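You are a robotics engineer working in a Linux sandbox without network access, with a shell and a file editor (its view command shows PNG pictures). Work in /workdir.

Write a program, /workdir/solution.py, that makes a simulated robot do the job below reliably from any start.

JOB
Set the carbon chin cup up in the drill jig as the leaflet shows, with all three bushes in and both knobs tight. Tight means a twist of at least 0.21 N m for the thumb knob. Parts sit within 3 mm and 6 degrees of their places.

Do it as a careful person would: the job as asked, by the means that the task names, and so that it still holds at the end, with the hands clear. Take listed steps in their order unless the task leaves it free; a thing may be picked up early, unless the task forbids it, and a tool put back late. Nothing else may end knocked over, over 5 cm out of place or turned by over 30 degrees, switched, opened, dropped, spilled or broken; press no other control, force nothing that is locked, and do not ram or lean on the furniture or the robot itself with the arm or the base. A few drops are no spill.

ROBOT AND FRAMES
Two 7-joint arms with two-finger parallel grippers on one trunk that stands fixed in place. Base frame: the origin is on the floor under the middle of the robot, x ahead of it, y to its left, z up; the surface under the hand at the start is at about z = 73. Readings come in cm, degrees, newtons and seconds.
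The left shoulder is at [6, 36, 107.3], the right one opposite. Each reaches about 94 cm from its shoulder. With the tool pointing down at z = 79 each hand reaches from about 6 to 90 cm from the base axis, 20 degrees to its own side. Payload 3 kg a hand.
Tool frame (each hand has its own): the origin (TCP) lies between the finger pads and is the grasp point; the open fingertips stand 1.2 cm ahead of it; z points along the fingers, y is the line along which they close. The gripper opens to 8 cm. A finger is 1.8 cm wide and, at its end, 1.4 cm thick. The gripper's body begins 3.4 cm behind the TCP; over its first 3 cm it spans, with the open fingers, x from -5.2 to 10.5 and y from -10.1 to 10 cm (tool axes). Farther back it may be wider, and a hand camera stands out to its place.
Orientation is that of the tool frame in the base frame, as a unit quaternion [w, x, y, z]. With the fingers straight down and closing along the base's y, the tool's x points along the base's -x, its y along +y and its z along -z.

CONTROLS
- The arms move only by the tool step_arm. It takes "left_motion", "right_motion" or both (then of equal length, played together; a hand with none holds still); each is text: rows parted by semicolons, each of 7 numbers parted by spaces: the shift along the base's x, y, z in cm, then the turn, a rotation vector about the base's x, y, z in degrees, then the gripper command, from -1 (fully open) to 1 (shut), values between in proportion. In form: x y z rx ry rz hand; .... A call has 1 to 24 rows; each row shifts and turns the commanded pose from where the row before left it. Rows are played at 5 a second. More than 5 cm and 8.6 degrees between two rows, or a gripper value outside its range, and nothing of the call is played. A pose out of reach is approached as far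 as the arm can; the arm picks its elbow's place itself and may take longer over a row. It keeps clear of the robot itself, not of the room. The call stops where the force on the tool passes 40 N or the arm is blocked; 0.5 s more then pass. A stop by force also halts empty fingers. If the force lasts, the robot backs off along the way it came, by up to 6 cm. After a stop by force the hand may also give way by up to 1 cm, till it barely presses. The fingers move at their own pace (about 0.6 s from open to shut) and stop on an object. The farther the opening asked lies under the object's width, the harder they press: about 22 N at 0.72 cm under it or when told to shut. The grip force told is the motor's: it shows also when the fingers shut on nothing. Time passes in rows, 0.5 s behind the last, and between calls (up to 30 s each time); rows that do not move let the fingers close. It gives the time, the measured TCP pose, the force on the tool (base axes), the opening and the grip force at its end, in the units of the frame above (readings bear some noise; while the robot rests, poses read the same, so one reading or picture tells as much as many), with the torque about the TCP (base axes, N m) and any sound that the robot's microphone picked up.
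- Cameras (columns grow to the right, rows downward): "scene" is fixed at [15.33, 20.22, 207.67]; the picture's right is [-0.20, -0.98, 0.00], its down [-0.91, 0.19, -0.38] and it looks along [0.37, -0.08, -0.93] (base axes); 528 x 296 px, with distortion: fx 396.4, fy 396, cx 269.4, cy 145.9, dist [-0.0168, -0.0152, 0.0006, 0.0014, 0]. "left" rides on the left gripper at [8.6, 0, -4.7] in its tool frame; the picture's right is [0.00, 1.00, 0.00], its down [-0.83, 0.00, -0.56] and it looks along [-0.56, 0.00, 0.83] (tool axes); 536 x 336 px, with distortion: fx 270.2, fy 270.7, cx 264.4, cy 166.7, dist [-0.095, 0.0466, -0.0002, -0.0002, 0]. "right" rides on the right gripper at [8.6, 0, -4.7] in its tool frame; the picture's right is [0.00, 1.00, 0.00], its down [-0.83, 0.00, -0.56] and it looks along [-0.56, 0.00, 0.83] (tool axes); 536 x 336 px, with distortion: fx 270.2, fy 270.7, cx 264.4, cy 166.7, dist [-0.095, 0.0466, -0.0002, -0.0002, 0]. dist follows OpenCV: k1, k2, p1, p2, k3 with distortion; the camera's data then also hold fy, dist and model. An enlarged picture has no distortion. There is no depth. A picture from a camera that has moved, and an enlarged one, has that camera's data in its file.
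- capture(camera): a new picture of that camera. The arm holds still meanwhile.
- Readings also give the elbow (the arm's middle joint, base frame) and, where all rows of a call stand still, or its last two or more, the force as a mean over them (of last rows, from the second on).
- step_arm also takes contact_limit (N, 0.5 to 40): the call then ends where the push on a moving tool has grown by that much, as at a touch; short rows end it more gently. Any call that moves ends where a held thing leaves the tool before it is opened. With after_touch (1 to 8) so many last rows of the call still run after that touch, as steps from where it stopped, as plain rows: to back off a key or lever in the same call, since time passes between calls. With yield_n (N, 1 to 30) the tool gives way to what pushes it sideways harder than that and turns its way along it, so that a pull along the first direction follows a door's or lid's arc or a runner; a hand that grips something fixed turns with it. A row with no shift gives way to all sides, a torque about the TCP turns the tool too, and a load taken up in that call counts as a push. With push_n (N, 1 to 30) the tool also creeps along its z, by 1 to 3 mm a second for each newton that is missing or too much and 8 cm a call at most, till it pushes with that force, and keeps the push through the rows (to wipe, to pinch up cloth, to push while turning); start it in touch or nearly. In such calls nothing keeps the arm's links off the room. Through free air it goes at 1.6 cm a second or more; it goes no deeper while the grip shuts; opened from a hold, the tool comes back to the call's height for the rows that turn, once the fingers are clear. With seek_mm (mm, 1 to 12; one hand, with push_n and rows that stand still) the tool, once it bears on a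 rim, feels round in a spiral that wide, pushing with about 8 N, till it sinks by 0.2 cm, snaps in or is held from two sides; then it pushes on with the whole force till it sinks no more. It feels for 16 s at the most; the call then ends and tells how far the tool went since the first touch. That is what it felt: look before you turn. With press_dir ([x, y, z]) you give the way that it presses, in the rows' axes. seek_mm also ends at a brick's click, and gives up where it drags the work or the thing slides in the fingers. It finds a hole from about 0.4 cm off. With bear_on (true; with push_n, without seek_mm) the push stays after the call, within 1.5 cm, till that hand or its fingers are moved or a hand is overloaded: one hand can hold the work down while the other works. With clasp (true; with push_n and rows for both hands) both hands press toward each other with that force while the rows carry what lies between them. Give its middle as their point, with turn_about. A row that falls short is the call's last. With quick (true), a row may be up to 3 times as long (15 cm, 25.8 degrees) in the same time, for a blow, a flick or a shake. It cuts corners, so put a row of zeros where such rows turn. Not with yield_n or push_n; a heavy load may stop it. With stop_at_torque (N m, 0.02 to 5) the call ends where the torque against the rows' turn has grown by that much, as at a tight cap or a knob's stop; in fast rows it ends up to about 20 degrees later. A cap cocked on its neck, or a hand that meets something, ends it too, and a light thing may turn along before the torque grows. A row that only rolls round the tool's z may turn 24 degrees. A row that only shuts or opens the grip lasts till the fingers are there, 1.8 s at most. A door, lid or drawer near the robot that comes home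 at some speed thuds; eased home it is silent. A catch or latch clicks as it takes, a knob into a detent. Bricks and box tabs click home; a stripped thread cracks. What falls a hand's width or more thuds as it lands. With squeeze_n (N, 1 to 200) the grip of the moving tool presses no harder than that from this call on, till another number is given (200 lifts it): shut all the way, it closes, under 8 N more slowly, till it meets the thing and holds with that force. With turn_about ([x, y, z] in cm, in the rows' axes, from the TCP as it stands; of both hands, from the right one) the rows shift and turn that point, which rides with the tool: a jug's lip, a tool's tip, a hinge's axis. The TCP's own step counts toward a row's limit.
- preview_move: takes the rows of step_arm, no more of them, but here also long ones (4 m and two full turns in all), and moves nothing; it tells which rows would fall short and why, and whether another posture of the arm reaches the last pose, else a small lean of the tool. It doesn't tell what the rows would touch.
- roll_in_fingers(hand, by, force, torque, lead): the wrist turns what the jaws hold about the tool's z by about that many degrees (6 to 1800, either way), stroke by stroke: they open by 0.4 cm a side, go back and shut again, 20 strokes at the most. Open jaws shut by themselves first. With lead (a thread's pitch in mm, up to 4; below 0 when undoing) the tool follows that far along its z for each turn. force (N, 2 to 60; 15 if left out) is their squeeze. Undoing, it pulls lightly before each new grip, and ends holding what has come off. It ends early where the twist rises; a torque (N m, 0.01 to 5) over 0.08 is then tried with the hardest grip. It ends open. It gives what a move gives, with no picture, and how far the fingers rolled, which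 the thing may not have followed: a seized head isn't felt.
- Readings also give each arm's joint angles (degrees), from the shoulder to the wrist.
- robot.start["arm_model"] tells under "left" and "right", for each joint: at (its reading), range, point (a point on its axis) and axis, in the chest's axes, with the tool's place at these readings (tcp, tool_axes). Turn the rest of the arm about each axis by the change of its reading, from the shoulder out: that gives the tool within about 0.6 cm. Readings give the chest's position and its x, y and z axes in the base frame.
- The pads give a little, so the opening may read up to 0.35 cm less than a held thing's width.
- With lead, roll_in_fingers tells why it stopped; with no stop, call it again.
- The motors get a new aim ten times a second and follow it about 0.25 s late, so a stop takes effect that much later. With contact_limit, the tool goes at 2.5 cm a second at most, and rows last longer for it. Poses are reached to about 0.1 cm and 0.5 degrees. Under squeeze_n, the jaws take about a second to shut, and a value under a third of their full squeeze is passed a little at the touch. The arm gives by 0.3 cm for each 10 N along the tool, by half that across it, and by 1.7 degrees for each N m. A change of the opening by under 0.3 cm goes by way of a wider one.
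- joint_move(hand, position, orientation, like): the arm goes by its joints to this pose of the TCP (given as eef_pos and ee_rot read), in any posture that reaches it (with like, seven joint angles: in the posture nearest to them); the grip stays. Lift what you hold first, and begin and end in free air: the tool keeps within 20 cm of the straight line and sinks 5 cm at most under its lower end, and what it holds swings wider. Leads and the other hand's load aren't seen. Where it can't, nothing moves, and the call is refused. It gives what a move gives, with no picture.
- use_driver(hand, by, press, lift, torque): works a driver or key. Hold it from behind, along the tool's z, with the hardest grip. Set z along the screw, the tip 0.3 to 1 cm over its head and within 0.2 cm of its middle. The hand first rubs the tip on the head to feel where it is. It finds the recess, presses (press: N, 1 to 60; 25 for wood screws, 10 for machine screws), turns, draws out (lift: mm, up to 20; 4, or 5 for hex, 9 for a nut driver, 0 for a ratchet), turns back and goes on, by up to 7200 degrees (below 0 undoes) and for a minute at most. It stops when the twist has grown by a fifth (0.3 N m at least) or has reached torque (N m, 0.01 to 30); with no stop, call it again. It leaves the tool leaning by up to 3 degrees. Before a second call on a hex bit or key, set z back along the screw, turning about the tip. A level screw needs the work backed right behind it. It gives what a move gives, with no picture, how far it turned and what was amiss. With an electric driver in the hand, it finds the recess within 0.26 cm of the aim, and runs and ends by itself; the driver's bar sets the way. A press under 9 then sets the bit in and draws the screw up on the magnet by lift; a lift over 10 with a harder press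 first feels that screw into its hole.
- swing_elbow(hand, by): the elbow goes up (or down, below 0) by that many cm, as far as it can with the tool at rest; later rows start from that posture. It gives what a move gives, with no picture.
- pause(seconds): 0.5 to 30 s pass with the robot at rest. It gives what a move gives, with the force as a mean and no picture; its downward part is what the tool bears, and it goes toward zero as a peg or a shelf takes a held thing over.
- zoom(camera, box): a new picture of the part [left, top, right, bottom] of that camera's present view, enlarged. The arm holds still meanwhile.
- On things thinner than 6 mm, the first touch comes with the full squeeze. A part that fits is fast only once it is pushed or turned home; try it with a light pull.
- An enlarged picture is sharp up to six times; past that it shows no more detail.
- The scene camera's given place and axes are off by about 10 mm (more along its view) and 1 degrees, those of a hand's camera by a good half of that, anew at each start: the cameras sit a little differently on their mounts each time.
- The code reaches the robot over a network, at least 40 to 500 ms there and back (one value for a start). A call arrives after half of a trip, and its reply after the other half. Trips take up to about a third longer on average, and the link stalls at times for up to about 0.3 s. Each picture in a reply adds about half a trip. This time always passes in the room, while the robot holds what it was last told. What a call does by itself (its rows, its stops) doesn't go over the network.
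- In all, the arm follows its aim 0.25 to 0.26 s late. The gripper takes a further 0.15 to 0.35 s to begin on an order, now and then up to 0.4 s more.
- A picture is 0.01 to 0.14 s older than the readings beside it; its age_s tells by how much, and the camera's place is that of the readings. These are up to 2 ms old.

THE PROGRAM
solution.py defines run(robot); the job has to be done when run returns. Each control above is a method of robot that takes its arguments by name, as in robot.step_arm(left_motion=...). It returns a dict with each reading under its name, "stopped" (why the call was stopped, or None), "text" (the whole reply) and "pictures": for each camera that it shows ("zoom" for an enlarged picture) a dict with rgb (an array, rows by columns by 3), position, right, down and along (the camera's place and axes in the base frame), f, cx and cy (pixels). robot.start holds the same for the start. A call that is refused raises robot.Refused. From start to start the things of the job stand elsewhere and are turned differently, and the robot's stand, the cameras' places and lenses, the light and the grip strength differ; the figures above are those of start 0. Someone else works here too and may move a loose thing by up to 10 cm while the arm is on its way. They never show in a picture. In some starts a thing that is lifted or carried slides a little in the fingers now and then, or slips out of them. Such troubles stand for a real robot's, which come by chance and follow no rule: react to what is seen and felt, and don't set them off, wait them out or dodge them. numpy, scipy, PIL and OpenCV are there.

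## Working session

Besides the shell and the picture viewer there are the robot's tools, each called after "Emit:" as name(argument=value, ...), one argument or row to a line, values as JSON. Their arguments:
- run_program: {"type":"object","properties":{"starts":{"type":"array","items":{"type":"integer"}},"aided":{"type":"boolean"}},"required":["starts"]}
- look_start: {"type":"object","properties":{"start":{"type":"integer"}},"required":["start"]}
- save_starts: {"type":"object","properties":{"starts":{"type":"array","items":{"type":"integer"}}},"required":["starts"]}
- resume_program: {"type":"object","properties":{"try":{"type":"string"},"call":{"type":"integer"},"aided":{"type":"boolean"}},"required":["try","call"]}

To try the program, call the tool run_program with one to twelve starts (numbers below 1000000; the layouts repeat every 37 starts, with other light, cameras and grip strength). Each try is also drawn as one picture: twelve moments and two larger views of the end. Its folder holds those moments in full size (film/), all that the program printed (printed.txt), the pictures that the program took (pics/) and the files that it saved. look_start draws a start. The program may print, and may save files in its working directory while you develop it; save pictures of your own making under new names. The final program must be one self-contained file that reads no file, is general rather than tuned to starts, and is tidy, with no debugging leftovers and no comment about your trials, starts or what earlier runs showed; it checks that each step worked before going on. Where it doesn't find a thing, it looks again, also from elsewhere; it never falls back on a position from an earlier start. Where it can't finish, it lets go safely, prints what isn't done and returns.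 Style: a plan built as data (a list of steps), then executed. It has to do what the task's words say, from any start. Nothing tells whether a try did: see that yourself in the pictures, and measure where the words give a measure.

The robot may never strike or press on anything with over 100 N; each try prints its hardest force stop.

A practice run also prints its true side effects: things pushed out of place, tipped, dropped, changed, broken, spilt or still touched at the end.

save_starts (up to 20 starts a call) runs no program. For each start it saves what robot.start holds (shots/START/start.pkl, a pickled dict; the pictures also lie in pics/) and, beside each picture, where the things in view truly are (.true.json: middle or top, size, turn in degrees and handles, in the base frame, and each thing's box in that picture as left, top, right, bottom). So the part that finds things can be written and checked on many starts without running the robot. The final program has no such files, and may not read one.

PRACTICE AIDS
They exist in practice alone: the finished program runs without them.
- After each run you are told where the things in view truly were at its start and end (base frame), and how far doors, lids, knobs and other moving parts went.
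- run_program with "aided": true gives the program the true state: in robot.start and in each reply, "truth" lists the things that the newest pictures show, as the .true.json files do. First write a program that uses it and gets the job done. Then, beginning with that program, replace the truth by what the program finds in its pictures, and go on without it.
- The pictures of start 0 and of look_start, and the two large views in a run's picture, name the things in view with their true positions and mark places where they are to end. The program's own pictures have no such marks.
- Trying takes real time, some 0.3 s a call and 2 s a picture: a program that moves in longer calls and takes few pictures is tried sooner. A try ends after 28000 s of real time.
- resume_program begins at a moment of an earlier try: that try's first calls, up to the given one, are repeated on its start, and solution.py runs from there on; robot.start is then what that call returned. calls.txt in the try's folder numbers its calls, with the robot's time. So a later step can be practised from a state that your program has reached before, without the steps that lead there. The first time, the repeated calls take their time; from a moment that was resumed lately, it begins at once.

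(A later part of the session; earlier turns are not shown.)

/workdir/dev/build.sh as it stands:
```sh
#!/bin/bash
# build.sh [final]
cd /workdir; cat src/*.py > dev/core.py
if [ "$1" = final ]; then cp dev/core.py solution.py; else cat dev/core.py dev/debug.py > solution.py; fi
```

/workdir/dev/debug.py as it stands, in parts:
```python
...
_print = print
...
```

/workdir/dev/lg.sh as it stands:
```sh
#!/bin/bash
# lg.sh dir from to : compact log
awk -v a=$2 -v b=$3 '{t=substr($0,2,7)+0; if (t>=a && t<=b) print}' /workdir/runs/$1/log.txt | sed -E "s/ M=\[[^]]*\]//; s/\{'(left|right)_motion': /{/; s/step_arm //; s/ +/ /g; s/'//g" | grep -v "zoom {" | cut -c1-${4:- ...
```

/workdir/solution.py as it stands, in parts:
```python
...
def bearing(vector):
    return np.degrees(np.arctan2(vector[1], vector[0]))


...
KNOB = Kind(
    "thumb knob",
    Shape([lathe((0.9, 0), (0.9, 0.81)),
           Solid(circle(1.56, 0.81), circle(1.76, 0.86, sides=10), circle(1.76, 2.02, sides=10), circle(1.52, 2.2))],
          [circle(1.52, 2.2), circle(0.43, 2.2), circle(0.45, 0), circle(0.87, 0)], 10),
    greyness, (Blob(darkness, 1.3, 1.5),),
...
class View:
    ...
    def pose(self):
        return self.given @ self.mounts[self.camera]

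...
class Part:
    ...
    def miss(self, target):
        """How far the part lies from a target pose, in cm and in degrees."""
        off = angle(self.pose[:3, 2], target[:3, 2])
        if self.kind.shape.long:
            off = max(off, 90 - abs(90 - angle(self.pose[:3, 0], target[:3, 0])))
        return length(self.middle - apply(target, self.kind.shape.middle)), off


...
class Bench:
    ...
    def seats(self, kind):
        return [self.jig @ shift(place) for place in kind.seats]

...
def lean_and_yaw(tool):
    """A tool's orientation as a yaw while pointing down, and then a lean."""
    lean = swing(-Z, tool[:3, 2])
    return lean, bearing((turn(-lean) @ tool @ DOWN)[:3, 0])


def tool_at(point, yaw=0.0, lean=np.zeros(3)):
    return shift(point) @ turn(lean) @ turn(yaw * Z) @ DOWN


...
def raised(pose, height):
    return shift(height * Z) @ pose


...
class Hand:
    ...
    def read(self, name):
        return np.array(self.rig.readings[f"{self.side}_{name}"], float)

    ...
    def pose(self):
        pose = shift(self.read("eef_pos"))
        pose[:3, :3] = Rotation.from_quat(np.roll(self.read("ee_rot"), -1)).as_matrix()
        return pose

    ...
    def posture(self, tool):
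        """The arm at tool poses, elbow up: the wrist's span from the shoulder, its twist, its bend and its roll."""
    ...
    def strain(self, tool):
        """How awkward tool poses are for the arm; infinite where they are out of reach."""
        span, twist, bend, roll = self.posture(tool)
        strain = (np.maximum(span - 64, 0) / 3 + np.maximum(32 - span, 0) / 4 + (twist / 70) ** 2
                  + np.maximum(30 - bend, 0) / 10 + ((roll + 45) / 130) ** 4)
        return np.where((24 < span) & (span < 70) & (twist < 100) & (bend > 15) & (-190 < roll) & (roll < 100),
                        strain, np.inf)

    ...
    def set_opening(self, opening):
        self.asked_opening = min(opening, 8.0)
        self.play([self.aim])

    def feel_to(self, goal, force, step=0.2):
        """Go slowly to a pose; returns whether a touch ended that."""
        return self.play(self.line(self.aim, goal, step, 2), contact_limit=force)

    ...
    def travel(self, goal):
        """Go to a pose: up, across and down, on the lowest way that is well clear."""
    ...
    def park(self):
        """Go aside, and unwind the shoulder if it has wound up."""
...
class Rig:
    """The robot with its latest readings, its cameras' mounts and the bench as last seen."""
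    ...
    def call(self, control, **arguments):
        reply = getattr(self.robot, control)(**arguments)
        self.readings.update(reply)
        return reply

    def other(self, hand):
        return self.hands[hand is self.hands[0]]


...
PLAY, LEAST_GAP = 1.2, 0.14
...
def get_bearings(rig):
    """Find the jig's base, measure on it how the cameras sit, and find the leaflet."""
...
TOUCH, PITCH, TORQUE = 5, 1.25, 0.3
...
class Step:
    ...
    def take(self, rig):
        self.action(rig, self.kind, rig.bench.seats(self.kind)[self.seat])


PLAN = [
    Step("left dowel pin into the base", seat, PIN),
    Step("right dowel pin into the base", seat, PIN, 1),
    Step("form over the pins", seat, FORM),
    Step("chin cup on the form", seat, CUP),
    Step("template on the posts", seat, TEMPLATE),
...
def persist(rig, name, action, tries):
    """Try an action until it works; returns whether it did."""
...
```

View /workdir/runs/014_start6/film.png

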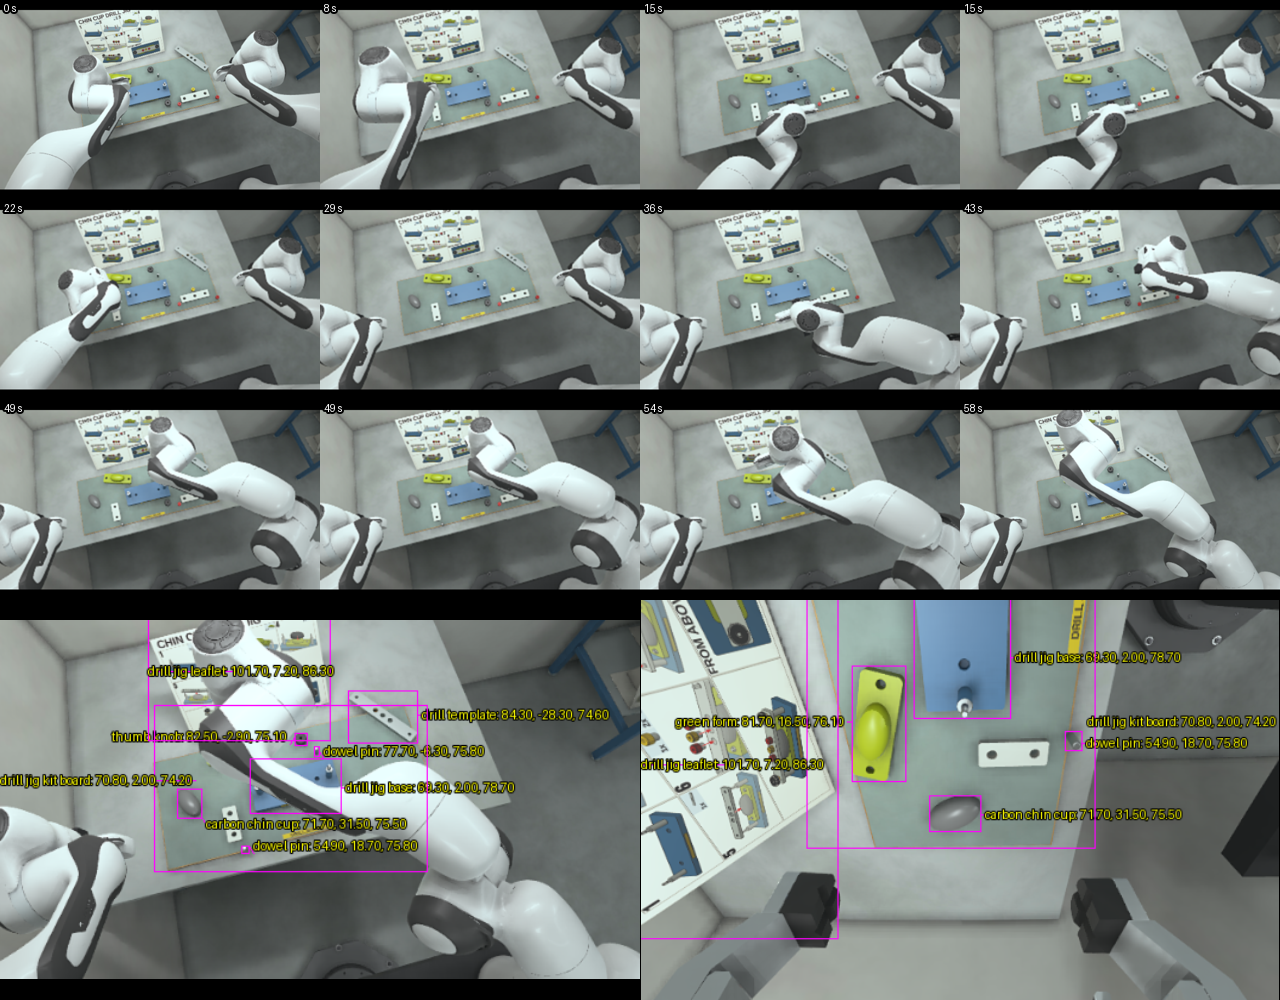

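```bash
cd /workdir; cat > dev/e9.py <<'EOF'


def run(robot):
    rig = Rig(robot); get_bearings(rig)
    for k in (4, 8):
        persist(rig, PLAN[k].name, lambda: PLAN[k].take(rig), 3)
    kind, target, bench = KNOB, rig.bench.seats(KNOB)[0], rig.bench
    knob = min((part for part in bench.parts if part.kind is kind and part.seated), key=lambda part: part.miss(target)[0])
    grip = np.append(target[:2, 3], knob.pose[2, 3] + kind.grip_height + 0.55)
    yaws = [bearing(knob.pose[:3, 0]) + 36 * k for k in range(10)]
    hand, tool = min(((hand, tool_at(grip, yaw)) for hand in rig.hands for yaw in yaws),
                     key=lambda pair: pair[0].strain(pair[1]) + abs(pair[0].posture(pair[1])[3] + 45) / 90)
    rig.other(hand).park()
    hand.travel(raised(tool, 4))
    hand.set_opening(kind.width + PLAY)
    hand.feel_to(tool, TOUCH, 0.3)
    o = rig.other(hand).side
    def show(tag, r):
        _print(tag, " | ".join(l for l in r["text"].split("\n") if not l.startswith((o, "chest", "truth")) and "elbow" not in l and "ee_rot" not in l)[:500], "STOPPED=", r["stopped"],
              [t for t in r.get("truth", []) if t["name"] == "thumb knob" and t["centre"][2] > 80])
    for k in range(5):
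        r = rig.call("roll_in_fingers", hand=hand.side, by=1440, lead=1.25, torque=0.3); show("roll", r)
        if r["stopped"]: break
    hand.aim = hand.pose
    show("zoom", rig.call("capture", camera=hand.side))
    for torque in (0.4, 0.5, 0.7):
        r = rig.call("roll_in_fingers", hand=hand.side, by=90, lead=1.25, torque=torque); show("roll %.1f" % torque, r)
        show("zoom", rig.call("capture", camera=hand.side))
        hand.aim = hand.pose
        hand.set_opening(0)
        _print(hand.opening, hand.read("grasp_force"), hand.read("moment"), hand.read("joint angles"))
        for k in range(5):
            r = rig.call("step_arm", **{hand.side + "_motion": "0 0 0 0 0 -0.5 1;0 0 0 0 0 0 1;0 0 0 0 0 0 1"})
            _print(k, "yaw %.1f" % lean_and_yaw(hand.pose)[1], hand.opening, hand.read("moment"), hand.read("contact_force"))
        hand.aim = hand.pose
        hand.set_opening(4.2)
        show("zoom", rig.call("capture", camera=hand.side))
EOF
dev/build.sh; cat dev/e9.py >> solution.py
```

```text
(no output)
```

Emit:
run_program(
  starts=[6,10],
  aided=true,
)

```text
start 6: the program crashed; ended at 62 s after 49 calls; force stops 0; side effects: none; picture: runs/015_start6/film.png
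truly, at the start (base frame, cm): dowel pin middle [54.9, 18.7, 75.8], turned -43.0 degrees; dowel pin middle [77.7, -6.3, 75.8], turned 69.0 degrees; green form middle [81.7, 16.5, 76.1], turned 73.0 degrees; carbon chin cup middle [71.7, 31.5, 75.5], turned 24.0 degrees; drill template middle [84.3, -28.3, 74.6], turned 36.0 degrees; red drill bush middle [58.2, -13.3, 75.2], turned -72.0 degrees; yellow drill bush middle [64.5, -23.0, 75.2], turned 36.0 degrees; red drill bush middle [56.8, -34.7, 75.2], turned 109.0 degrees; thumb knob middle [60.5, -7.4, 75.1], turned 76.0 degrees; thumb knob middle [82.5, -2.9, 75.1], turned 136.0 degrees; drill jig base middle [69.3, 2.0, 78.7], turned -90.0 degrees; drill jig kit board middle [70.8, 2.0, 74.2], turned -90.0 degrees; drill jig leaflet middle [101.7, 7.2, 86.3], turned -87.0 degrees
truly, at the end (base frame, cm): dowel pin middle [54.9, 18.7, 75.8], turned -43.0 degrees; dowel pin middle [77.7, -6.3, 75.8], turned 69.0 degrees; green form middle [81.7, 16.5, 76.1], turned 73.0 degrees; carbon chin cup middle [71.7, 31.5, 75.5], turned 24.0 degrees; drill template middle [84.3, -28.3, 74.6], turned 36.0 degrees; thumb knob middle [60.5, -7.4, 75.1], turned 76.0 degrees; thumb knob middle [82.5, -2.9, 75.1], turned 136.0 degrees; drill jig base middle [69.3, 2.0, 78.7], turned -90.0 degrees; drill jig kit board middle [70.8, 2.0, 74.2], turned -90.0 degrees; drill jig leaflet middle [101.7, 7.2, 86.3], turned -87.0 degrees
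template on the posts: the right arm fell short
template on the posts: the right arm fell short
template on the posts: the right arm fell short
left knob on its stud: the right arm fell short
left knob on its stud: the right arm fell short
left knob on its stud: the right arm fell short
Traceback (most recent call last):
  File "solution.py", line 1744, in run
    knob = min((part for part in bench.parts if part.kind is kind and part.seated), key=lambda part: part.miss(target)[0])
ValueError: min() iterable argument is empty

start 10: the program ran to its end; ended at 591 s after 192 calls; force stops 0; side effects: none; picture: runs/015_start10/film.png
truly, at the start (base frame, cm): dowel pin middle [72.8, 13.8, 75.8], turned -85.0 degrees; dowel pin middle [47.2, 33.4, 75.8], turned 7.0 degrees; green form middle [60.8, 36.9, 76.1], turned -171.0 degrees; carbon chin cup middle [55.7, 49.0, 75.5], turned -53.0 degrees; drill template middle [69.4, -20.9, 74.6], turned -96.0 degrees; red drill bush middle [43.1, -7.2, 74.2], turned 162.0 degrees; yellow drill bush middle [43.5, 5.6, 74.2], turned 131.0 degrees; red drill bush middle [68.7, 4.8, 75.2], turned 135.0 degrees; thumb knob middle [62.6, -23.8, 75.1], turned 165.0 degrees; thumb knob middle [76.7, -8.0, 75.1], turned -86.0 degrees; drill jig base middle [59.3, 12.0, 78.7], turned -90.0 degrees; drill jig kit board middle [60.8, 12.0, 74.2], turned -90.0 degrees; drill jig leaflet middle [93.5, 16.1, 86.3], turned -88.0 degrees
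truly, at the end (base frame, cm): green form middle [60.8, 36.9, 76.1], turned -171.0 degrees; carbon chin cup middle [55.7, 49.0, 75.5], turned -53.0 degrees; drill template middle [59.2, 12.0, 81.6], turned -90.0 degrees; red drill bush middle [43.1, -7.2, 74.2], turned 162.0 degrees; yellow drill bush middle [43.5, 5.6, 74.2], turned 131.0 degrees; red drill bush middle [68.7, 4.8, 75.2], turned 135.0 degrees; thumb knob middle [62.6, -23.8, 75.1], turned 165.0 degrees; thumb knob middle [59.2, 21.8, 83.3], turned -104.0 degrees; drill jig base middle [59.2, 12.0, 78.7], turned -90.0 degrees; drill jig kit board middle [60.8, 12.0, 74.2], turned -90.0 degrees; drill jig leaflet middle [93.5, 16.1, 86.3], turned -88.0 degrees
 -0.07  0.4 ] [-0.2  0.3 -0.1]
4 yaw 171.5 3.22 [0.26 0.06 0.22] [ 2.3 -1.1  0. ]
zoom taken STOPPED= None [{'name': 'thumb knob', 'centre': [59.2, 21.8, 83.3], 'size': [3.3, 3.1, 2.2], 'yaw': -100.0, 'tilt': 0, 'foot_top_z': [82.2, 84.4]}]
roll 0.5 t: 540.7 | left_eef_pos: [59.11, 21.81, 84.49] | left_contact_force: [0.7, 0.2, 0.7] | left_mean force: [0.28, 0.74, 0.19] | left_moment: [0.0, 0.03, 0.01] | left_gripper_width: 5.03 | left_grasp_force: 0.1 | left_joint angles: [-31.2, 30.5, 44.8, 125.5, -35.0, 37.1, -180.4] | fingers rolled: 90.0 | strokes: 2 STOPPED= None [{'name': 'thumb knob', 'centre': [59.2, 21.8, 83.3], 'size': [3.3, 3.1, 2.2], 'yaw': -101.0, 'tilt': 0, 'foot_top_z': [82.2, 84.4]}]
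zoom taken STOPPED= None [{'name': 'thumb knob', 'centre': [59.2, 21.8, 83.3], 'size': [3.3, 3.1, 2.2], 'yaw': -101.0, 'tilt': 0, 'foot_top_z': [82.2, 84.4]}]
3.16 40.1 [ 0.04 -0.18  0.03] [ -31.1   30.5   44.7  125.5  -35.1   37.1 -180.3]
0 yaw 141.1 3.16 [-0.05  0.1   0.24] [1.  2.7 0. ]
1 yaw 140.8 3.16 [0.01 0.09 0.33] [0.4 3.2 0.2]
2 yaw 140.5 3.16 [0.18 0.04 0.16] [-0.6  3.6  1.6]
3 yaw 140.2 3.16 [0.13 0.11 0.23] [-0.5  3.7  0.4]
4 yaw 139.8 3.16 [ 0.07 -0.02  0.3 ] [1.3 3.2 0.1]
zoom taken STOPPED= None [{'name': 'thumb knob', 'centre': [59.2, 21.8, 83.3], 'size': [3.3, 3.1, 2.2], 'yaw': -102.0, 'tilt': 0, 'foot_top_z': [82.2, 84.4]}]
roll 0.7 t: 578.5 | left_eef_pos: [59.16, 21.84, 84.55] | left_contact_force: [0.2, 0.1, -0.7] | left_mean force: [0.1, -0.04, -0.22] | left_moment: [-0.02, 0.03, 0.02] | left_gripper_width: 4.94 | left_grasp_force: 0.0 | left_joint angles: [-26.7, 28.3, 40.2, 126.0, -30.2, 35.5, -155.5] | fingers rolled: 90.0 | strokes: 2 STOPPED= None [{'name': 'thumb knob', 'centre': [59.2, 21.8, 83.3], 'size': [3.3, 3.1, 2.2], 'yaw': -102.0, 'tilt': 0, 'foot_top_z': [82.2, 84.4]}]
zoom taken STOPPED= None [{'name': 'thumb knob', 'centre': [59.2, 21.8, 83.3], 'size': [3.3, 3.1, 2.2], 'yaw': -102.0, 'tilt': 0, 'foot_top_z': [82.2, 84.4]}]
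3.18 39.8 [ 0.03 -0.13  0.05] [ -26.7   28.3   40.2  126.   -30.2   35.5 -155.5]
0 yaw 169.1 3.18 [-0.14  0.01  0.4 ] [ 0.3 -0.4 -0.1]
1 yaw 168.7 3.18 [ 0.15 -0.01  0.33] [ 0.4 -0.7  0.9]
2 yaw 168.2 3.18 [ 0.04 -0.03  0.39] [-0.4 -0.3  0.3]
3 yaw 167.7 3.18 [-0.04  0.03  0.49] [ 1.1 -0.5  1. ]
4 yaw 167.3 3.18 [-0.14  0.1   0.26] [1.3 3.  1. ]
zoom taken STOPPED= None [{'name': 'thumb knob', 'centre': [59.2, 21.8, 83.3], 'size': [3.3, 3.1, 2.2], 'yaw': -104.0, 'tilt': 0, 'foot_top_z': [82.2, 84.4]}]
```

```bash
cd /workdir; cut -c1-420 runs/015_start10/printed.txt; dev/lg.sh 015_start6 43 62 250 | head -30
```

```text
template on the posts: the drill template left the fingers
roll t: 393.3 | left_eef_pos: [59.22, 21.78, 84.65] | left_contact_force: [0.4, 0.0, -0.1] | left_mean force: [-0.3, 0.22, 0.01] | left_moment: [-0.01, -0.02, -0.01] | left_gripper_width: 5.07 | left_grasp_force: 0.1 | left_joint angles: [-32.1, 30.8, 45.8, 125.5, -36.5, 37.2, -205.8] | fingers rolled: 1090.0 | strokes: 7 STOPPED= None [{'name': 'thumb knob', 'centre': [59.2, 21.8, 83.6], 'size': [3.3, 3.1, 2.2], 'ya
roll t: 462.4 | left_eef_pos: [59.25, 21.8, 84.39] | left_contact_force: [-0.3, -0.1, -0.1] | left_mean force: [-0.15, 0.02, -0.06] | left_moment: [-0.01, 0.04, -0.04] | left_gripper_width: 5.07 | left_grasp_force: 0.1 | left_joint angles: [-34.6, 33.1, 48.5, 124.6, -39.1, 39.3, -204.8] | fingers rolled: 900.0 | strokes: 6 STOPPED= None [{'name': 'thumb knob', 'centre': [59.2, 21.8, 83.3], 'size': [3.3, 3.1, 2.2], 'y
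roll t: 500.9 | left_eef_pos: [59.23, 21.85, 84.34] | left_contact_force: [0.0, 0.2, -0.1] | left_mean force: [-0.15, 0.07, -0.13] | left_moment: [-0.04, -0.01, 0.01] | left_gripper_width: 5.03 | left_grasp_force: 0.1 | left_joint angles: [-8.8, 23.5, 22.6, 127.0, -14.7, 31.8, -71.9] | fingers rolled: 184.0 | strokes: 4 | stopped: the twist at the wrist rose to the torque asked for STOPPED= the twist at the wrist ros
zoom taken STOPPED= None [{'name': 'thumb knob', 'centre': [59.2, 21.8, 83.3], 'size': [3.3, 3.1, 2.2], 'yaw': -96.0, 'tilt': 0, 'foot_top_z': [82.2, 84.4]}]
roll 0.4 t: 511.9 | left_eef_pos: [59.39, 21.8, 84.39] | left_contact_force: [0.2, -1.7, -0.1] | left_mean force: [0.71, -0.21, -0.1] | left_moment: [0.0, 0.01, 0.01] | left_gripper_width: 4.86 | left_grasp_force: 0.0 | left_joint angles: [-25.2, 28.3, 38.8, 125.5, -29.1, 35.3, -152.3] | fingers rolled: 90.0 | strokes: 2 STOPPED= None [{'name': 'thumb knob', 'centre': [59.2, 21.8, 83.3], 'size': [3.3, 3.1, 2.2], 'yaw
zoom taken STOPPED= None [{'name': 'thumb knob', 'centre': [59.2, 21.8, 83.3], 'size': [3.3, 3.1, 2.2], 'yaw': -99.0, 'tilt': 0, 'foot_top_z': [82.2, 84.4]}]
3.2 39.9 [-0.14 -0.09  0.12] [ -25.2   28.3   38.7  125.5  -29.1   35.4 -152.2]
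0 yaw 173.3 3.2 [-0.32  0.    0.02] [ 1.  -0.3  0.8]
1 yaw 173.1 3.2 [0.28 0.   0.12] [-2.2  1.   2.5]
2 yaw 172.5 3.2 [ 0.2  -0.03  0.24] [-1.9 -0.4  2.1]
3 yaw 172.1 3.2 [ 0.03 -0.07  0.4 ] [-0.2  0.3 -0.1]
4 yaw 171.5 3.22 [0.26 0.06 0.22] [ 2.3 -1.1  0. ]
zoom taken STOPPED= None [{'name': 'thumb knob', 'centre': [59.2, 21.8, 83.3], 'size': [3.3, 3.1, 2.2], 'yaw': -100.0, 'tilt': 0, 'foot_top_z': [82.2, 84.4]}]
roll 0.5 t: 540.7 | left_eef_pos: [59.11, 21.81, 84.49] | left_contact_force: [0.7, 0.2, 0.7] | left_mean force: [0.28, 0.74, 0.19] | left_moment: [0.0, 0.03, 0.01] | left_gripper_width: 5.03 | left_grasp_force: 0.1 | left_joint angles: [-31.2, 30.5, 44.8, 125.5, -35.0, 37.1, -180.4] | fingers rolled: 90.0 | strokes: 2 STOPPED= None [{'name': 'thumb knob', 'centre': [59.2, 21.8, 83.3], 'size': [3.3, 3.1, 2.2], 'yaw':
zoom taken STOPPED= None [{'name': 'thumb knob', 'centre': [59.2, 21.8, 83.3], 'size': [3.3, 3.1, 2.2], 'yaw': -101.0, 'tilt': 0, 'foot_top_z': [82.2, 84.4]}]
3.16 40.1 [ 0.04 -0.18  0.03] [ -31.1   30.5   44.7  125.5  -35.1   37.1 -180.3]
0 yaw 141.1 3.16 [-0.05  0.1   0.24] [1.  2.7 0. ]
1 yaw 140.8 3.16 [0.01 0.09 0.33] [0.4 3.2 0.2]
2 yaw 140.5 3.16 [0.18 0.04 0.16] [-0.6  3.6  1.6]
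3 yaw 140.2 3.16 [0.13 0.11 0.23] [-0.5  3.7  0.4]
4 yaw 139.8 3.16 [ 0.07 -0.02  0.3 ] [1.3 3.2 0.1]
zoom taken STOPPED= None [{'name': 'thumb knob', 'centre': [59.2, 21.8, 83.3], 'size': [3.3, 3.1, 2.2], 'yaw': -102.0, 'tilt': 0, 'foot_top_z': [82.2, 84.4]}]
roll 0.7 t: 578.5 | left_eef_pos: [59.16, 21.84, 84.55] | left_contact_force: [0.2, 0.1, -0.7] | left_mean force: [0.1, -0.04, -0.22] | left_moment: [-0.02, 0.03, 0.02] | left_gripper_width: 4.94 | left_grasp_force: 0.0 | left_joint angles: [-26.7, 28.3, 40.2, 126.0, -30.2, 35.5, -155.5] | fingers rolled: 90.0 | strokes: 2 STOPPED= None [{'name': 'thumb knob', 'centre': [59.2, 21.8, 83.3], 'size': [3.3, 3.1, 2.2], 'y
zoom taken STOPPED= None [{'name': 'thumb knob', 'centre': [59.2, 21.8, 83.3], 'size': [3.3, 3.1, 2.2], 'yaw': -102.0, 'tilt': 0, 'foot_top_z': [82.2, 84.4]}]
3.18 39.8 [ 0.03 -0.13  0.05] [ -26.7   28.3   40.2  126.   -30.2   35.5 -155.5]
0 yaw 169.1 3.18 [-0.14  0.01  0.4 ] [ 0.3 -0.4 -0.1]
1 yaw 168.7 3.18 [ 0.15 -0.01  0.33] [ 0.4 -0.7  0.9]
2 yaw 168.2 3.18 [ 0.04 -0.03  0.39] [-0.4 -0.3  0.3]
3 yaw 167.7 3.18 [-0.04  0.03  0.49] [ 1.1 -0.5  1. ]
4 yaw 167.3 3.18 [-0.14  0.1   0.26] [1.3 3.  1. ]
zoom taken STOPPED= None [{'name': 'thumb knob', 'centre': [59.2, 21.8, 83.3], 'size': [3.3, 3.1, 2.2], 'yaw': -104.0, 'tilt': 0, 'foot_top_z': [82.2, 84.4]}]
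[ 43.0 # 30] . {14} T([ 66.63 -14.06 94.24] yaw=81 lean=[23. -4.]) w=8.02 F=[ 1.5 -0.6 -1. ] q=[-11 24 29 113 17 36 -78] 
[ 43.0 # 32] > travel right T([71.35 -6.43 99.35] yaw=106 lean=[-0. -0.])
[ 46.3 # 33] . {13} T([71.35 -6.48 99.4 ] yaw=106 lean=[-0. 0.]) w=8.02 F=[0.4 0.7 0.6] q=[ 7 36 23 80 -14 66 -74] 
[ 46.3 # 34] > calibrate P([69.13 1.46 74.47] yaw=90.2 tilt=0) [V, V, V, V, V, V, V, V, V, V] {}
[ 46.3 # 34] < calibrate [P([69.27 2. 74.04] yaw=89.9 tilt=0), [0.75 0.76 0.78 0.82 0.81 0.79 0.8 0.79 0.84 0.83]] cpu=2.1
[ 46.3 # 35] > travel right T([ 71.11 1.82 110.22] yaw=10 lean=[ 4. -20.])
[ 53.8 # 36] . {23} T([ 71.1 1.79 110.21] yaw=10 lean=[ 4. -21.]) w=8.02 F=[-0.4 -0.2 -0.6] q=[ 25 26 8 84 -14 51 29] 
[ 53.8 # 37] jig P([69.27 2. 74.04] yaw=89.9 tilt=0) leaflet [P([90.33 7.12 72.7 ] yaw=90.0 tilt=1)] {left: array([ 0.65, 0.22, 0.34, 0.38, -0.13, -0. ]), right: array([-0.01, 0.59, -0.77, -0.78, -0.12, -0.98])} [(drill jig base, [69.3, 2.0, 78.7], -
[ 53.8 # 37] > seat drill template P([69.27 2. 81.04] yaw=89.9 tilt=0)
[ 53.8 # 37] > loose_part drill template P([69.27 2. 81.04] yaw=89.9 tilt=0)
[ 53.8 # 37] > survey False
[ 53.8 # 38] > travel right T([69.28 8.6 97.04] yaw=90 lean=[ 0. -0.])
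[ 58.0 # 39] . {22} T([ 69.25 8.15 110.16] yaw=87 lean=[ 0. -1.]) w=8.02 F=[-0.1 -0.1 -0.8] q=[ 30 58 19 25 -17 97 -49] 
[ 58.0 # 39] ! travel: the right arm fell short
[ 58.0 # 39] ! survey: the right arm fell short
[ 58.0 # 39] ! loose_part: the right arm fell short
[ 58.0 # 39] ! seat: the right arm fell short
[ 58.0 # 39] PRINT template on the posts: the right arm fell short
[ 58.0 # 39] > recover the right arm fell short
[ 58.0 # 39] > seat drill template P([69.27 2. 81.04] yaw=89.9 tilt=0)
[ 58.0 # 39] > loose_part drill template P([69.27 2. 81.04] yaw=89.9 tilt=0)
[ 58.0 # 39] > survey False
[ 58.0 # 40] > travel right T([69.28 8.6 97.04] yaw=90 lean=[ 0. -0.])
[ 58.9 # 41] . {10} T([ 69.1 8.18 110.1 ] yaw=87 lean=[ 0. -1.]) w=8.02 F=[-0.2 1.3 0.2] q=[ 30 58 19 26 -17 97 -49] 
[ 58.9 # 41] ! travel: the right arm fell short
[ 58.9 # 41] ! survey: the right arm fell short
[ 58.9 # 41] ! loose_part: the right arm fell short
[ 58.9 # 41] ! seat: the right arm fell short
[ 58.9 # 41] PRINT template on the posts: the right arm fell short
[ 58.9 # 41] > recover the right arm fell short
```

```bash
cd /workdir; dev/lg.sh 015_start10 100 240 200 | grep -v "^\[[^]]*\] \. {1} \|pic " | head -90; cat dev/ed.py
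```

```text
[ 100.1 # 58] . {5} T([59.17 18.4 96.84] yaw=-90 lean=[-0. 0.]) w=8.01 F=[0.2 0.2 0.4] q=[ 11 9 7 123 -1 48 -71] 
[ 100.1 # 60] > travel left T([59.24 31.37 97.01] yaw=-90 lean=[ 0. -0.])
[ 102.9 # 61] . {5} T([59.08 31.33 97.02] yaw=-90 lean=[-0. -0.]) w=8.01 F=[ 0.2 -0.1 -0.2] q=[ 3 5 2 128 0 47 -85] 
[ 102.9 # 63] > travel left T([59.2 44.37 97.01] yaw=-90 lean=[ 0. -0.])
[ 105.9 # 64] . {5} T([59.3 44.32 96.99] yaw=-90 lean=[-0. -0.]) w=8.01 F=[-0.2 -0.2 -0.6] q=[ -4 6 -4 127 1 47 -100] 
[ 105.9 # 66] > travel left T([59.17 57.37 97.01] yaw=-90 lean=[ 0. -0.])
[ 108.8 # 67] . {5} T([59.2 57.43 97.03] yaw=-90 lean=[-0. -0.]) w=8.01 F=[ 0.6 0.3 -0.5] q=[ -13 11 -10 120 3 49 -114] 
[ 108.8 # 68] < search [<green form mid=[60.77 36.93 76.14] tilt=0 yaw=9 sc=0.85 err=[-0.03 0.03 0.04] ttilt=0 tyaw=-171.0>] cpu=4.0
[ 108.8 # 68] < search [<red bush mid=[43.07 -7.27 74.16] tilt=0 yaw=-0 sc=0.73 err=[-0.03 -0.07 -0.04] ttilt=0 tyaw=162.0>, <red bush mid=[68.75 4.8 75.17] tilt=0 yaw=-0 sc=0.67 err=[ 0.05 -0. -0.03]
[ 108.8 # 68] < search [<yellow bush mid=[43.45 5.54 74.15] tilt=0 yaw=-0 sc=0.63 err=[-0.05 -0.06 -0.05] ttilt=0 tyaw=131.0>] cpu=3.9
[ 108.8 # 68] < search [<thumb knob mid=[ 62.65 -23.8 75.03] tilt=0 yaw=0 sc=0.71 err=[ 0.05 -0. -0.07] ttilt=0 tyaw=165.0>, <thumb knob mid=[76.75 -7.98 75.04] tilt=0 yaw=3 sc=0.70 err=[ 0.05 0.02 -0
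[ 108.8 # 68] < search [<drill template mid=[ 69.45 -20.9 74.51] tilt=1 yaw=84 sc=0.71 err=[ 0.05 0. -0.09] ttilt=0 tyaw=-96.0>] cpu=3.2
[ 108.8 # 68] < search [<chin cup mid=[55.68 48.97 75.49] tilt=0 yaw=128 sc=0.56 err=[-0.02 -0.03 -0.01] ttilt=0 tyaw=-53.0>] cpu=4.0
[ 108.8 # 68] < search [<dowel pin mid=[72.84 13.79 75.77] tilt=0 yaw=0 sc=0.66 err=[ 0.04 -0.01 -0.03] ttilt=0 tyaw=-85.0>, <dowel pin mid=[47.16 33.39 75.79] tilt=0 yaw=-0 sc=0.48 err=[-0.04 -0.01 -
[ 108.8 # 68] found <green form mid=[60.77 36.93 76.14] tilt=0 yaw=9 sc=0.85 err=[-0.03 0.03 0.04] ttilt=0 tyaw=-171.0>
[ 108.8 # 68] found <red bush mid=[43.07 -7.27 74.16] tilt=0 yaw=-0 sc=0.73 err=[-0.03 -0.07 -0.04] ttilt=0 tyaw=162.0>
[ 108.8 # 68] found <red bush mid=[68.75 4.8 75.17] tilt=0 yaw=-0 sc=0.67 err=[ 0.05 -0. -0.03] ttilt=0 tyaw=135.0>
[ 108.8 # 68] found <yellow bush mid=[43.45 5.54 74.15] tilt=0 yaw=-0 sc=0.63 err=[-0.05 -0.06 -0.05] ttilt=0 tyaw=131.0>
[ 108.8 # 68] found <thumb knob mid=[ 62.65 -23.8 75.03] tilt=0 yaw=0 sc=0.71 err=[ 0.05 -0. -0.07] ttilt=0 tyaw=165.0>
[ 108.8 # 68] found <thumb knob mid=[76.75 -7.98 75.04] tilt=0 yaw=3 sc=0.70 err=[ 0.05 0.02 -0.06] ttilt=0 tyaw=-86.0>
[ 108.8 # 68] found <drill template mid=[ 69.45 -20.9 74.51] tilt=1 yaw=84 sc=0.71 err=[ 0.05 0. -0.09] ttilt=0 tyaw=-96.0>
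[ 108.8 # 68] found <chin cup mid=[55.68 48.97 75.49] tilt=0 yaw=128 sc=0.56 err=[-0.02 -0.03 -0.01] ttilt=0 tyaw=-53.0>
[ 108.8 # 68] found <dowel pin mid=[72.84 13.79 75.77] tilt=0 yaw=0 sc=0.66 err=[ 0.04 -0.01 -0.03] ttilt=0 tyaw=-85.0>
[ 108.8 # 68] found <dowel pin mid=[47.16 33.39 75.79] tilt=0 yaw=-0 sc=0.48 err=[-0.04 -0.01 -0.01] ttilt=0 tyaw=7.0>
[ 108.8 # 68] < loose_part <drill template mid=[ 69.45 -20.9 74.51] tilt=1 yaw=84 sc=0.71 err=[ 0.05 0. -0.09] ttilt=0 tyaw=-96.0> cpu=45.0
[ 108.8 # 68] > inspect <drill template mid=[ 69.45 -20.9 74.51] tilt=1 yaw=84 sc=0.71 err=[ 0.05 0. -0.09] ttilt=0 tyaw=-96.0> [right, left]
[ 108.8 # 68] > travel left T([ 54. 55.97 100. ] yaw=0 lean=[ 0. -0.])
[ 143.6 # 69] . {17} T([53.91 56.03 99.97] yaw=-0 lean=[ 0. -0.]) w=8.01 F=[ 0.9 -0.1 0.1] q=[-10 0 -13 130 0 50 -22] 
[ 143.6 # 70] > travel right T([ 63.37 -26.98 93.95] yaw=45 lean=[ 1. -1.])
[ 147.5 # 71] . {12} T([ 63.55 -27.15 93.91] yaw=45 lean=[ 1. -1.]) w=7.98 F=[0.2 0.7 0.8] q=[-11 16 20 120 -6 44 -32] 
[ 147.5 # 73] > travel right T([ 71.68 -29.21 93.95] yaw=105 lean=[2. 0.])
[ 151.4 # 74] . {10} T([ 71.68 -29.23 94.03] yaw=105 lean=[2. 1.]) w=7.98 F=[-0.5 -0.5 -0.2] q=[-17 30 26 100 -14 54 -91] 
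[ 151.4 # 75] < search [<drill template mid=[ 69.42 -20.96 74.56] tilt=1 yaw=84 sc=0.86 err=[ 0.02 -0.06 -0.04] ttilt=0 tyaw=-96.0>] cpu=0.8
[ 151.4 # 75] < inspect [<drill template mid=[ 69.42 -20.96 74.56] tilt=1 yaw=84 sc=0.86 err=[ 0.02 -0.06 -0.04] ttilt=0 tyaw=-96.0>, [V, V]] cpu=1.1
[ 151.4 # 76] > pick_up <drill template mid=[ 69.42 -20.96 74.56] tilt=1 yaw=84 sc=0.86 err=[ 0.02 -0.06 -0.04] ttilt=0 tyaw=-96.0> [V, V] <move right cost=1.51 pick=T([ 69.41 -20.96 75.46] yaw=84 lea
[ 151.4 # 76] > travel right T([ 69.32 -20.95 81.46] yaw=84 lean=[ 0. -1.])
[ 156.5 # 77] . {12} T([ 69.35 -20.88 81.45] yaw=84 lean=[-0. -1.]) w=7.98 F=[ 0.9 -0.2 1.1] q=[ -4 40 19 104 -20 39 -59] 
[ 162.4 # 80] . {13, contact_limit: 5} T([ 69.43 -20.83 76.39] yaw=84 lean=[-0. -1.]) w=5.00 F=[-0.5 0.4 0.3] q=[ -3 46 17 101 -21 35 -58] 
[ 164.3 # 81] . {5, contact_limit: 4} T([ 69.43 -20.84 75.34] yaw=84 lean=[-0. -1.]) w=5.00 F=[ 0.4 -0.5 -0.1] q=[ -2 47 16 101 -22 34 -57] 
[ 167.6 # 83] . {4} T([ 69.46 -20.9 78.2 ] yaw=84 lean=[-0. -1.]) w=3.79 F=[-0.1 0. -2.2] q=[ -3 44 18 102 -21 37 -58] 
[ 167.6 # 83] > put_down <move right cost=1.51 pick=T([ 69.41 -20.96 75.46] yaw=84 lean=[ 0. -1.]) place=T([59.29 11.97 82.51] yaw=90 lean=[ 0. -0.])> 2.50
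[ 167.6 # 83] > travel right T([59.29 11.97 88.01] yaw=90 lean=[ 0. -0.])
[ 170.4 # 84] . {19} T([ 66.64 -12.24 87.94] yaw=86 lean=[ 0. -1.]) w=0.01 F=[-0.2 2.3 0.5] q=[ 1 33 23 104 -18 45 -54] STOP row 10 (right hand): the held thing left the tool
[ 170.4 # 84] ! travel: the drill template left the fingers
[ 170.4 # 84] ! put_down: the drill template left the fingers
[ 170.4 # 84] ! seat: the drill template left the fingers
[ 170.4 # 84] PRINT template on the posts: the drill template left the fingers
[ 170.4 # 84] > recover the drill template left the fingers
[ 170.4 # 84] > let_go right
[ 174.4 # 86] . {8} T([ 66.62 -12.44 94.42] yaw=86 lean=[ 0. -1.]) w=1.00 F=[ 0.5 -0.4 -1.1] q=[ -1 27 25 103 -14 52 -56] 
[ 176.3 # 87] > look_around [ 66.64 -12.24 87.94]
[ 176.3 # 88] > travel right T([ 59.1 -19.78 97.77] yaw=45 lean=[ 1. -1.])
[ 180.0 # 89] . {11} T([ 59.22 -20.01 97.79] yaw=45 lean=[ 1. -1.]) w=8.00 F=[0.6 0.1 0.6] q=[ -4 8 21 125 -2 47 -27] 
[ 180.0 # 91] > travel right T([ 69.4 -22.53 97.77] yaw=105 lean=[2. 0.])
[ 184.0 # 92] . {10} T([ 69.34 -22.69 97.82] yaw=105 lean=[2. 0.]) w=8.00 F=[0.3 1. 0. ] q=[-10 24 24 102 -10 56 -87] 
[ 184.0 # 94] > travel right T([56.35 -9.48 97.77] yaw=-15 lean=[-0. -2.])
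[ 189.6 # 95] . {18} T([56.4 -9.57 97.64] yaw=-15 lean=[-0. -1.]) w=8.00 F=[-0.4 0.1 0.3] q=[ 13 10 16 122 -5 48 46] 
[ 189.6 # 96] < search [<drill template mid=[ 69.38 -21.11 74.55] tilt=0 yaw=85 sc=0.88 err=[ 0.08 -0.01 -0.05] ttilt=0 tyaw=-96.0>] cpu=2.6
[ 189.6 # 96] found <green form mid=[60.77 36.93 76.14] tilt=0 yaw=9 sc=0.85 err=[-0.03 0.03 0.04] ttilt=0 tyaw=-171.0>
[ 189.6 # 96] found <red bush mid=[43.07 -7.27 74.16] tilt=0 yaw=-0 sc=0.73 err=[-0.03 -0.07 -0.04] ttilt=0 tyaw=162.0>
[ 189.6 # 96] found <red bush mid=[68.75 4.8 75.17] tilt=0 yaw=-0 sc=0.67 err=[ 0.05 -0. -0.03] ttilt=0 tyaw=135.0>
[ 189.6 # 96] found <yellow bush mid=[43.45 5.54 74.15] tilt=0 yaw=-0 sc=0.63 err=[-0.05 -0.06 -0.05] ttilt=0 tyaw=131.0>
[ 189.6 # 96] found <thumb knob mid=[ 62.65 -23.8 75.03] tilt=0 yaw=0 sc=0.71 err=[ 0.05 -0. -0.07] ttilt=0 tyaw=165.0>
[ 189.6 # 96] found <thumb knob mid=[76.75 -7.98 75.04] tilt=0 yaw=3 sc=0.70 err=[ 0.05 0.02 -0.06] ttilt=0 tyaw=-86.0>
[ 189.6 # 96] found <chin cup mid=[55.68 48.97 75.49] tilt=0 yaw=128 sc=0.56 err=[-0.02 -0.03 -0.01] ttilt=0 tyaw=-53.0>
[ 189.6 # 96] found <dowel pin mid=[72.84 13.79 75.77] tilt=0 yaw=0 sc=0.66 err=[ 0.04 -0.01 -0.03] ttilt=0 tyaw=-85.0>
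[ 189.6 # 96] found <dowel pin mid=[47.16 33.39 75.79] tilt=0 yaw=-0 sc=0.48 err=[-0.04 -0.01 -0.01] ttilt=0 tyaw=7.0>
[ 189.6 # 96] found <drill template mid=[ 69.38 -21.11 74.55] tilt=0 yaw=85 sc=0.88 err=[ 0.08 -0.01 -0.05] ttilt=0 tyaw=-96.0>
[ 189.6 # 96] > seat drill template P([59.29 11.97 81.01] yaw=90.2 tilt=0)
[ 189.6 # 96] > loose_part drill template P([59.29 11.97 81.01] yaw=90.2 tilt=0)
[ 189.6 # 96] < loose_part <drill template mid=[ 69.38 -21.11 74.55] tilt=0 yaw=85 sc=0.88 err=[ 0.08 -0.01 -0.05] ttilt=0 tyaw=-96.0> cpu=0.0
[ 189.6 # 96] > inspect <drill template mid=[ 69.38 -21.11 74.55] tilt=0 yaw=85 sc=0.88 err=[ 0.08 -0.01 -0.05] ttilt=0 tyaw=-96.0> [right, left]
[ 189.6 # 97] > travel right T([ 63.29 -27.2 94. ] yaw=45 lean=[ 1. -1.])
[ 198.8 # 98] . {13} T([ 63.37 -27.2 94.02] yaw=45 lean=[ 1. -1.]) w=8.00 F=[ 0.2 -0.7 0.3] q=[ -4 15 12 121 -3 44 -34] 
[ 198.8 # 100] > travel right T([ 71.61 -29.43 94. ] yaw=105 lean=[2. 0.])
[ 202.6 # 101] . {10} T([ 71.66 -29.48 93.89] yaw=105 lean=[2. 1.]) w=8.00 F=[-0.6 -0.5 -0.2] q=[-12 29 19 100 -9 53 -94] 
[ 202.6 # 102] < search [<drill template mid=[ 69.36 -21.12 74.63] tilt=0 yaw=85 sc=0.86 err=[ 0.06 -0.02 0.03] ttilt=0 tyaw=-96.0>] cpu=0.8
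[ 202.6 # 102] < inspect [<drill template mid=[ 69.36 -21.12 74.63] tilt=0 yaw=85 sc=0.86 err=[ 0.06 -0.02 0.03] ttilt=0 tyaw=-96.0>, [V, V]] cpu=1.1
[ 202.6 # 103] > pick_up <drill template mid=[ 69.36 -21.12 74.63] tilt=0 yaw=85 sc=0.86 err=[ 0.06 -0.02 0.03] ttilt=0 tyaw=-96.0> [V, V] <move right cost=1.03 pick=T([ 69.35 -21.12 75.53] yaw=85 lea
[ 202.6 # 103] > travel right T([ 69.34 -21.12 81.53] yaw=85 lean=[ 0. -0.])
[ 207.5 # 104] . {11} T([ 69.35 -21.13 81.45] yaw=85 lean=[ 0. -0.]) w=8.00 F=[-0.5 -0.2 0.2] q=[ -1 39 15 104 -15 39 -62] 
[ 213.3 # 107] . {13, contact_limit: 5} T([ 69.36 -21.24 76.52] yaw=85 lean=[ 0. -0.]) w=5.02 F=[ 0. -0.1 0.2] q=[ 0 45 14 102 -17 35 -61] 
[ 215.2 # 108] . {5, contact_limit: 4} T([ 69.38 -21.16 75.55] yaw=84 lean=[-0. -0.]) w=5.02 F=[-0.4 -0.8 -1. ] q=[ 1 46 13 101 -17 35 -60] 
[ 218.9 # 110] . {4} T([ 69.4 -21.01 78.49] yaw=85 lean=[-0. 0.]) w=3.75 F=[-0.1 -0.6 -2.7] q=[ 0 43 14 102 -16 37 -61] 
[ 218.9 # 110] > put_down <move right cost=1.03 pick=T([ 69.35 -21.12 75.53] yaw=85 lean=[ 0. -0.]) place=T([59.29 11.97 82.51] yaw=90 lean=[ 0. -0.])> 2.50
[ 218.9 # 110] > travel right T([59.29 11.97 88.01] yaw=90 lean=[ 0. -0.])
[ 223.7 # 111] . {19} T([59.39 11.93 88.07] yaw=90 lean=[ 0. -0.]) w=3.75 F=[ 0.6 -1.1 -3. ] q=[ 26 44 21 85 -18 54 -39] 
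[ 223.7 # 111] > station_watcher right drill template P([59.39 11.94 86.51] yaw=90.2 tilt=0)
[ 223.7 # 112] > travel left T([ 59.39 34.12 101.88] yaw=-90 lean=[-32. -0.])
[ 228.8 # 113] . {18} T([ 59.3 34.04 101.91] yaw=-90 lean=[-32. -0.]) w=8.01 F=[-0.3 -0.5 0.2] q=[ -2 4 -5 124 36 62 -117] 

def sub(path, old, new, count=1):
    path='/workdir/src/'+path; s=open(path).read()
    assert old in s, (path, old[:60])
    open(path,'w').write(s.replace(old,new,count))
def between(path, a, b, new):
    path='/workdir/src/'+path; s=open(path).read(); i=s.index(a); j=s.index(b,i) if b else len(s)
    open(path,'w').write(s[:i]+new+s[j:])
```

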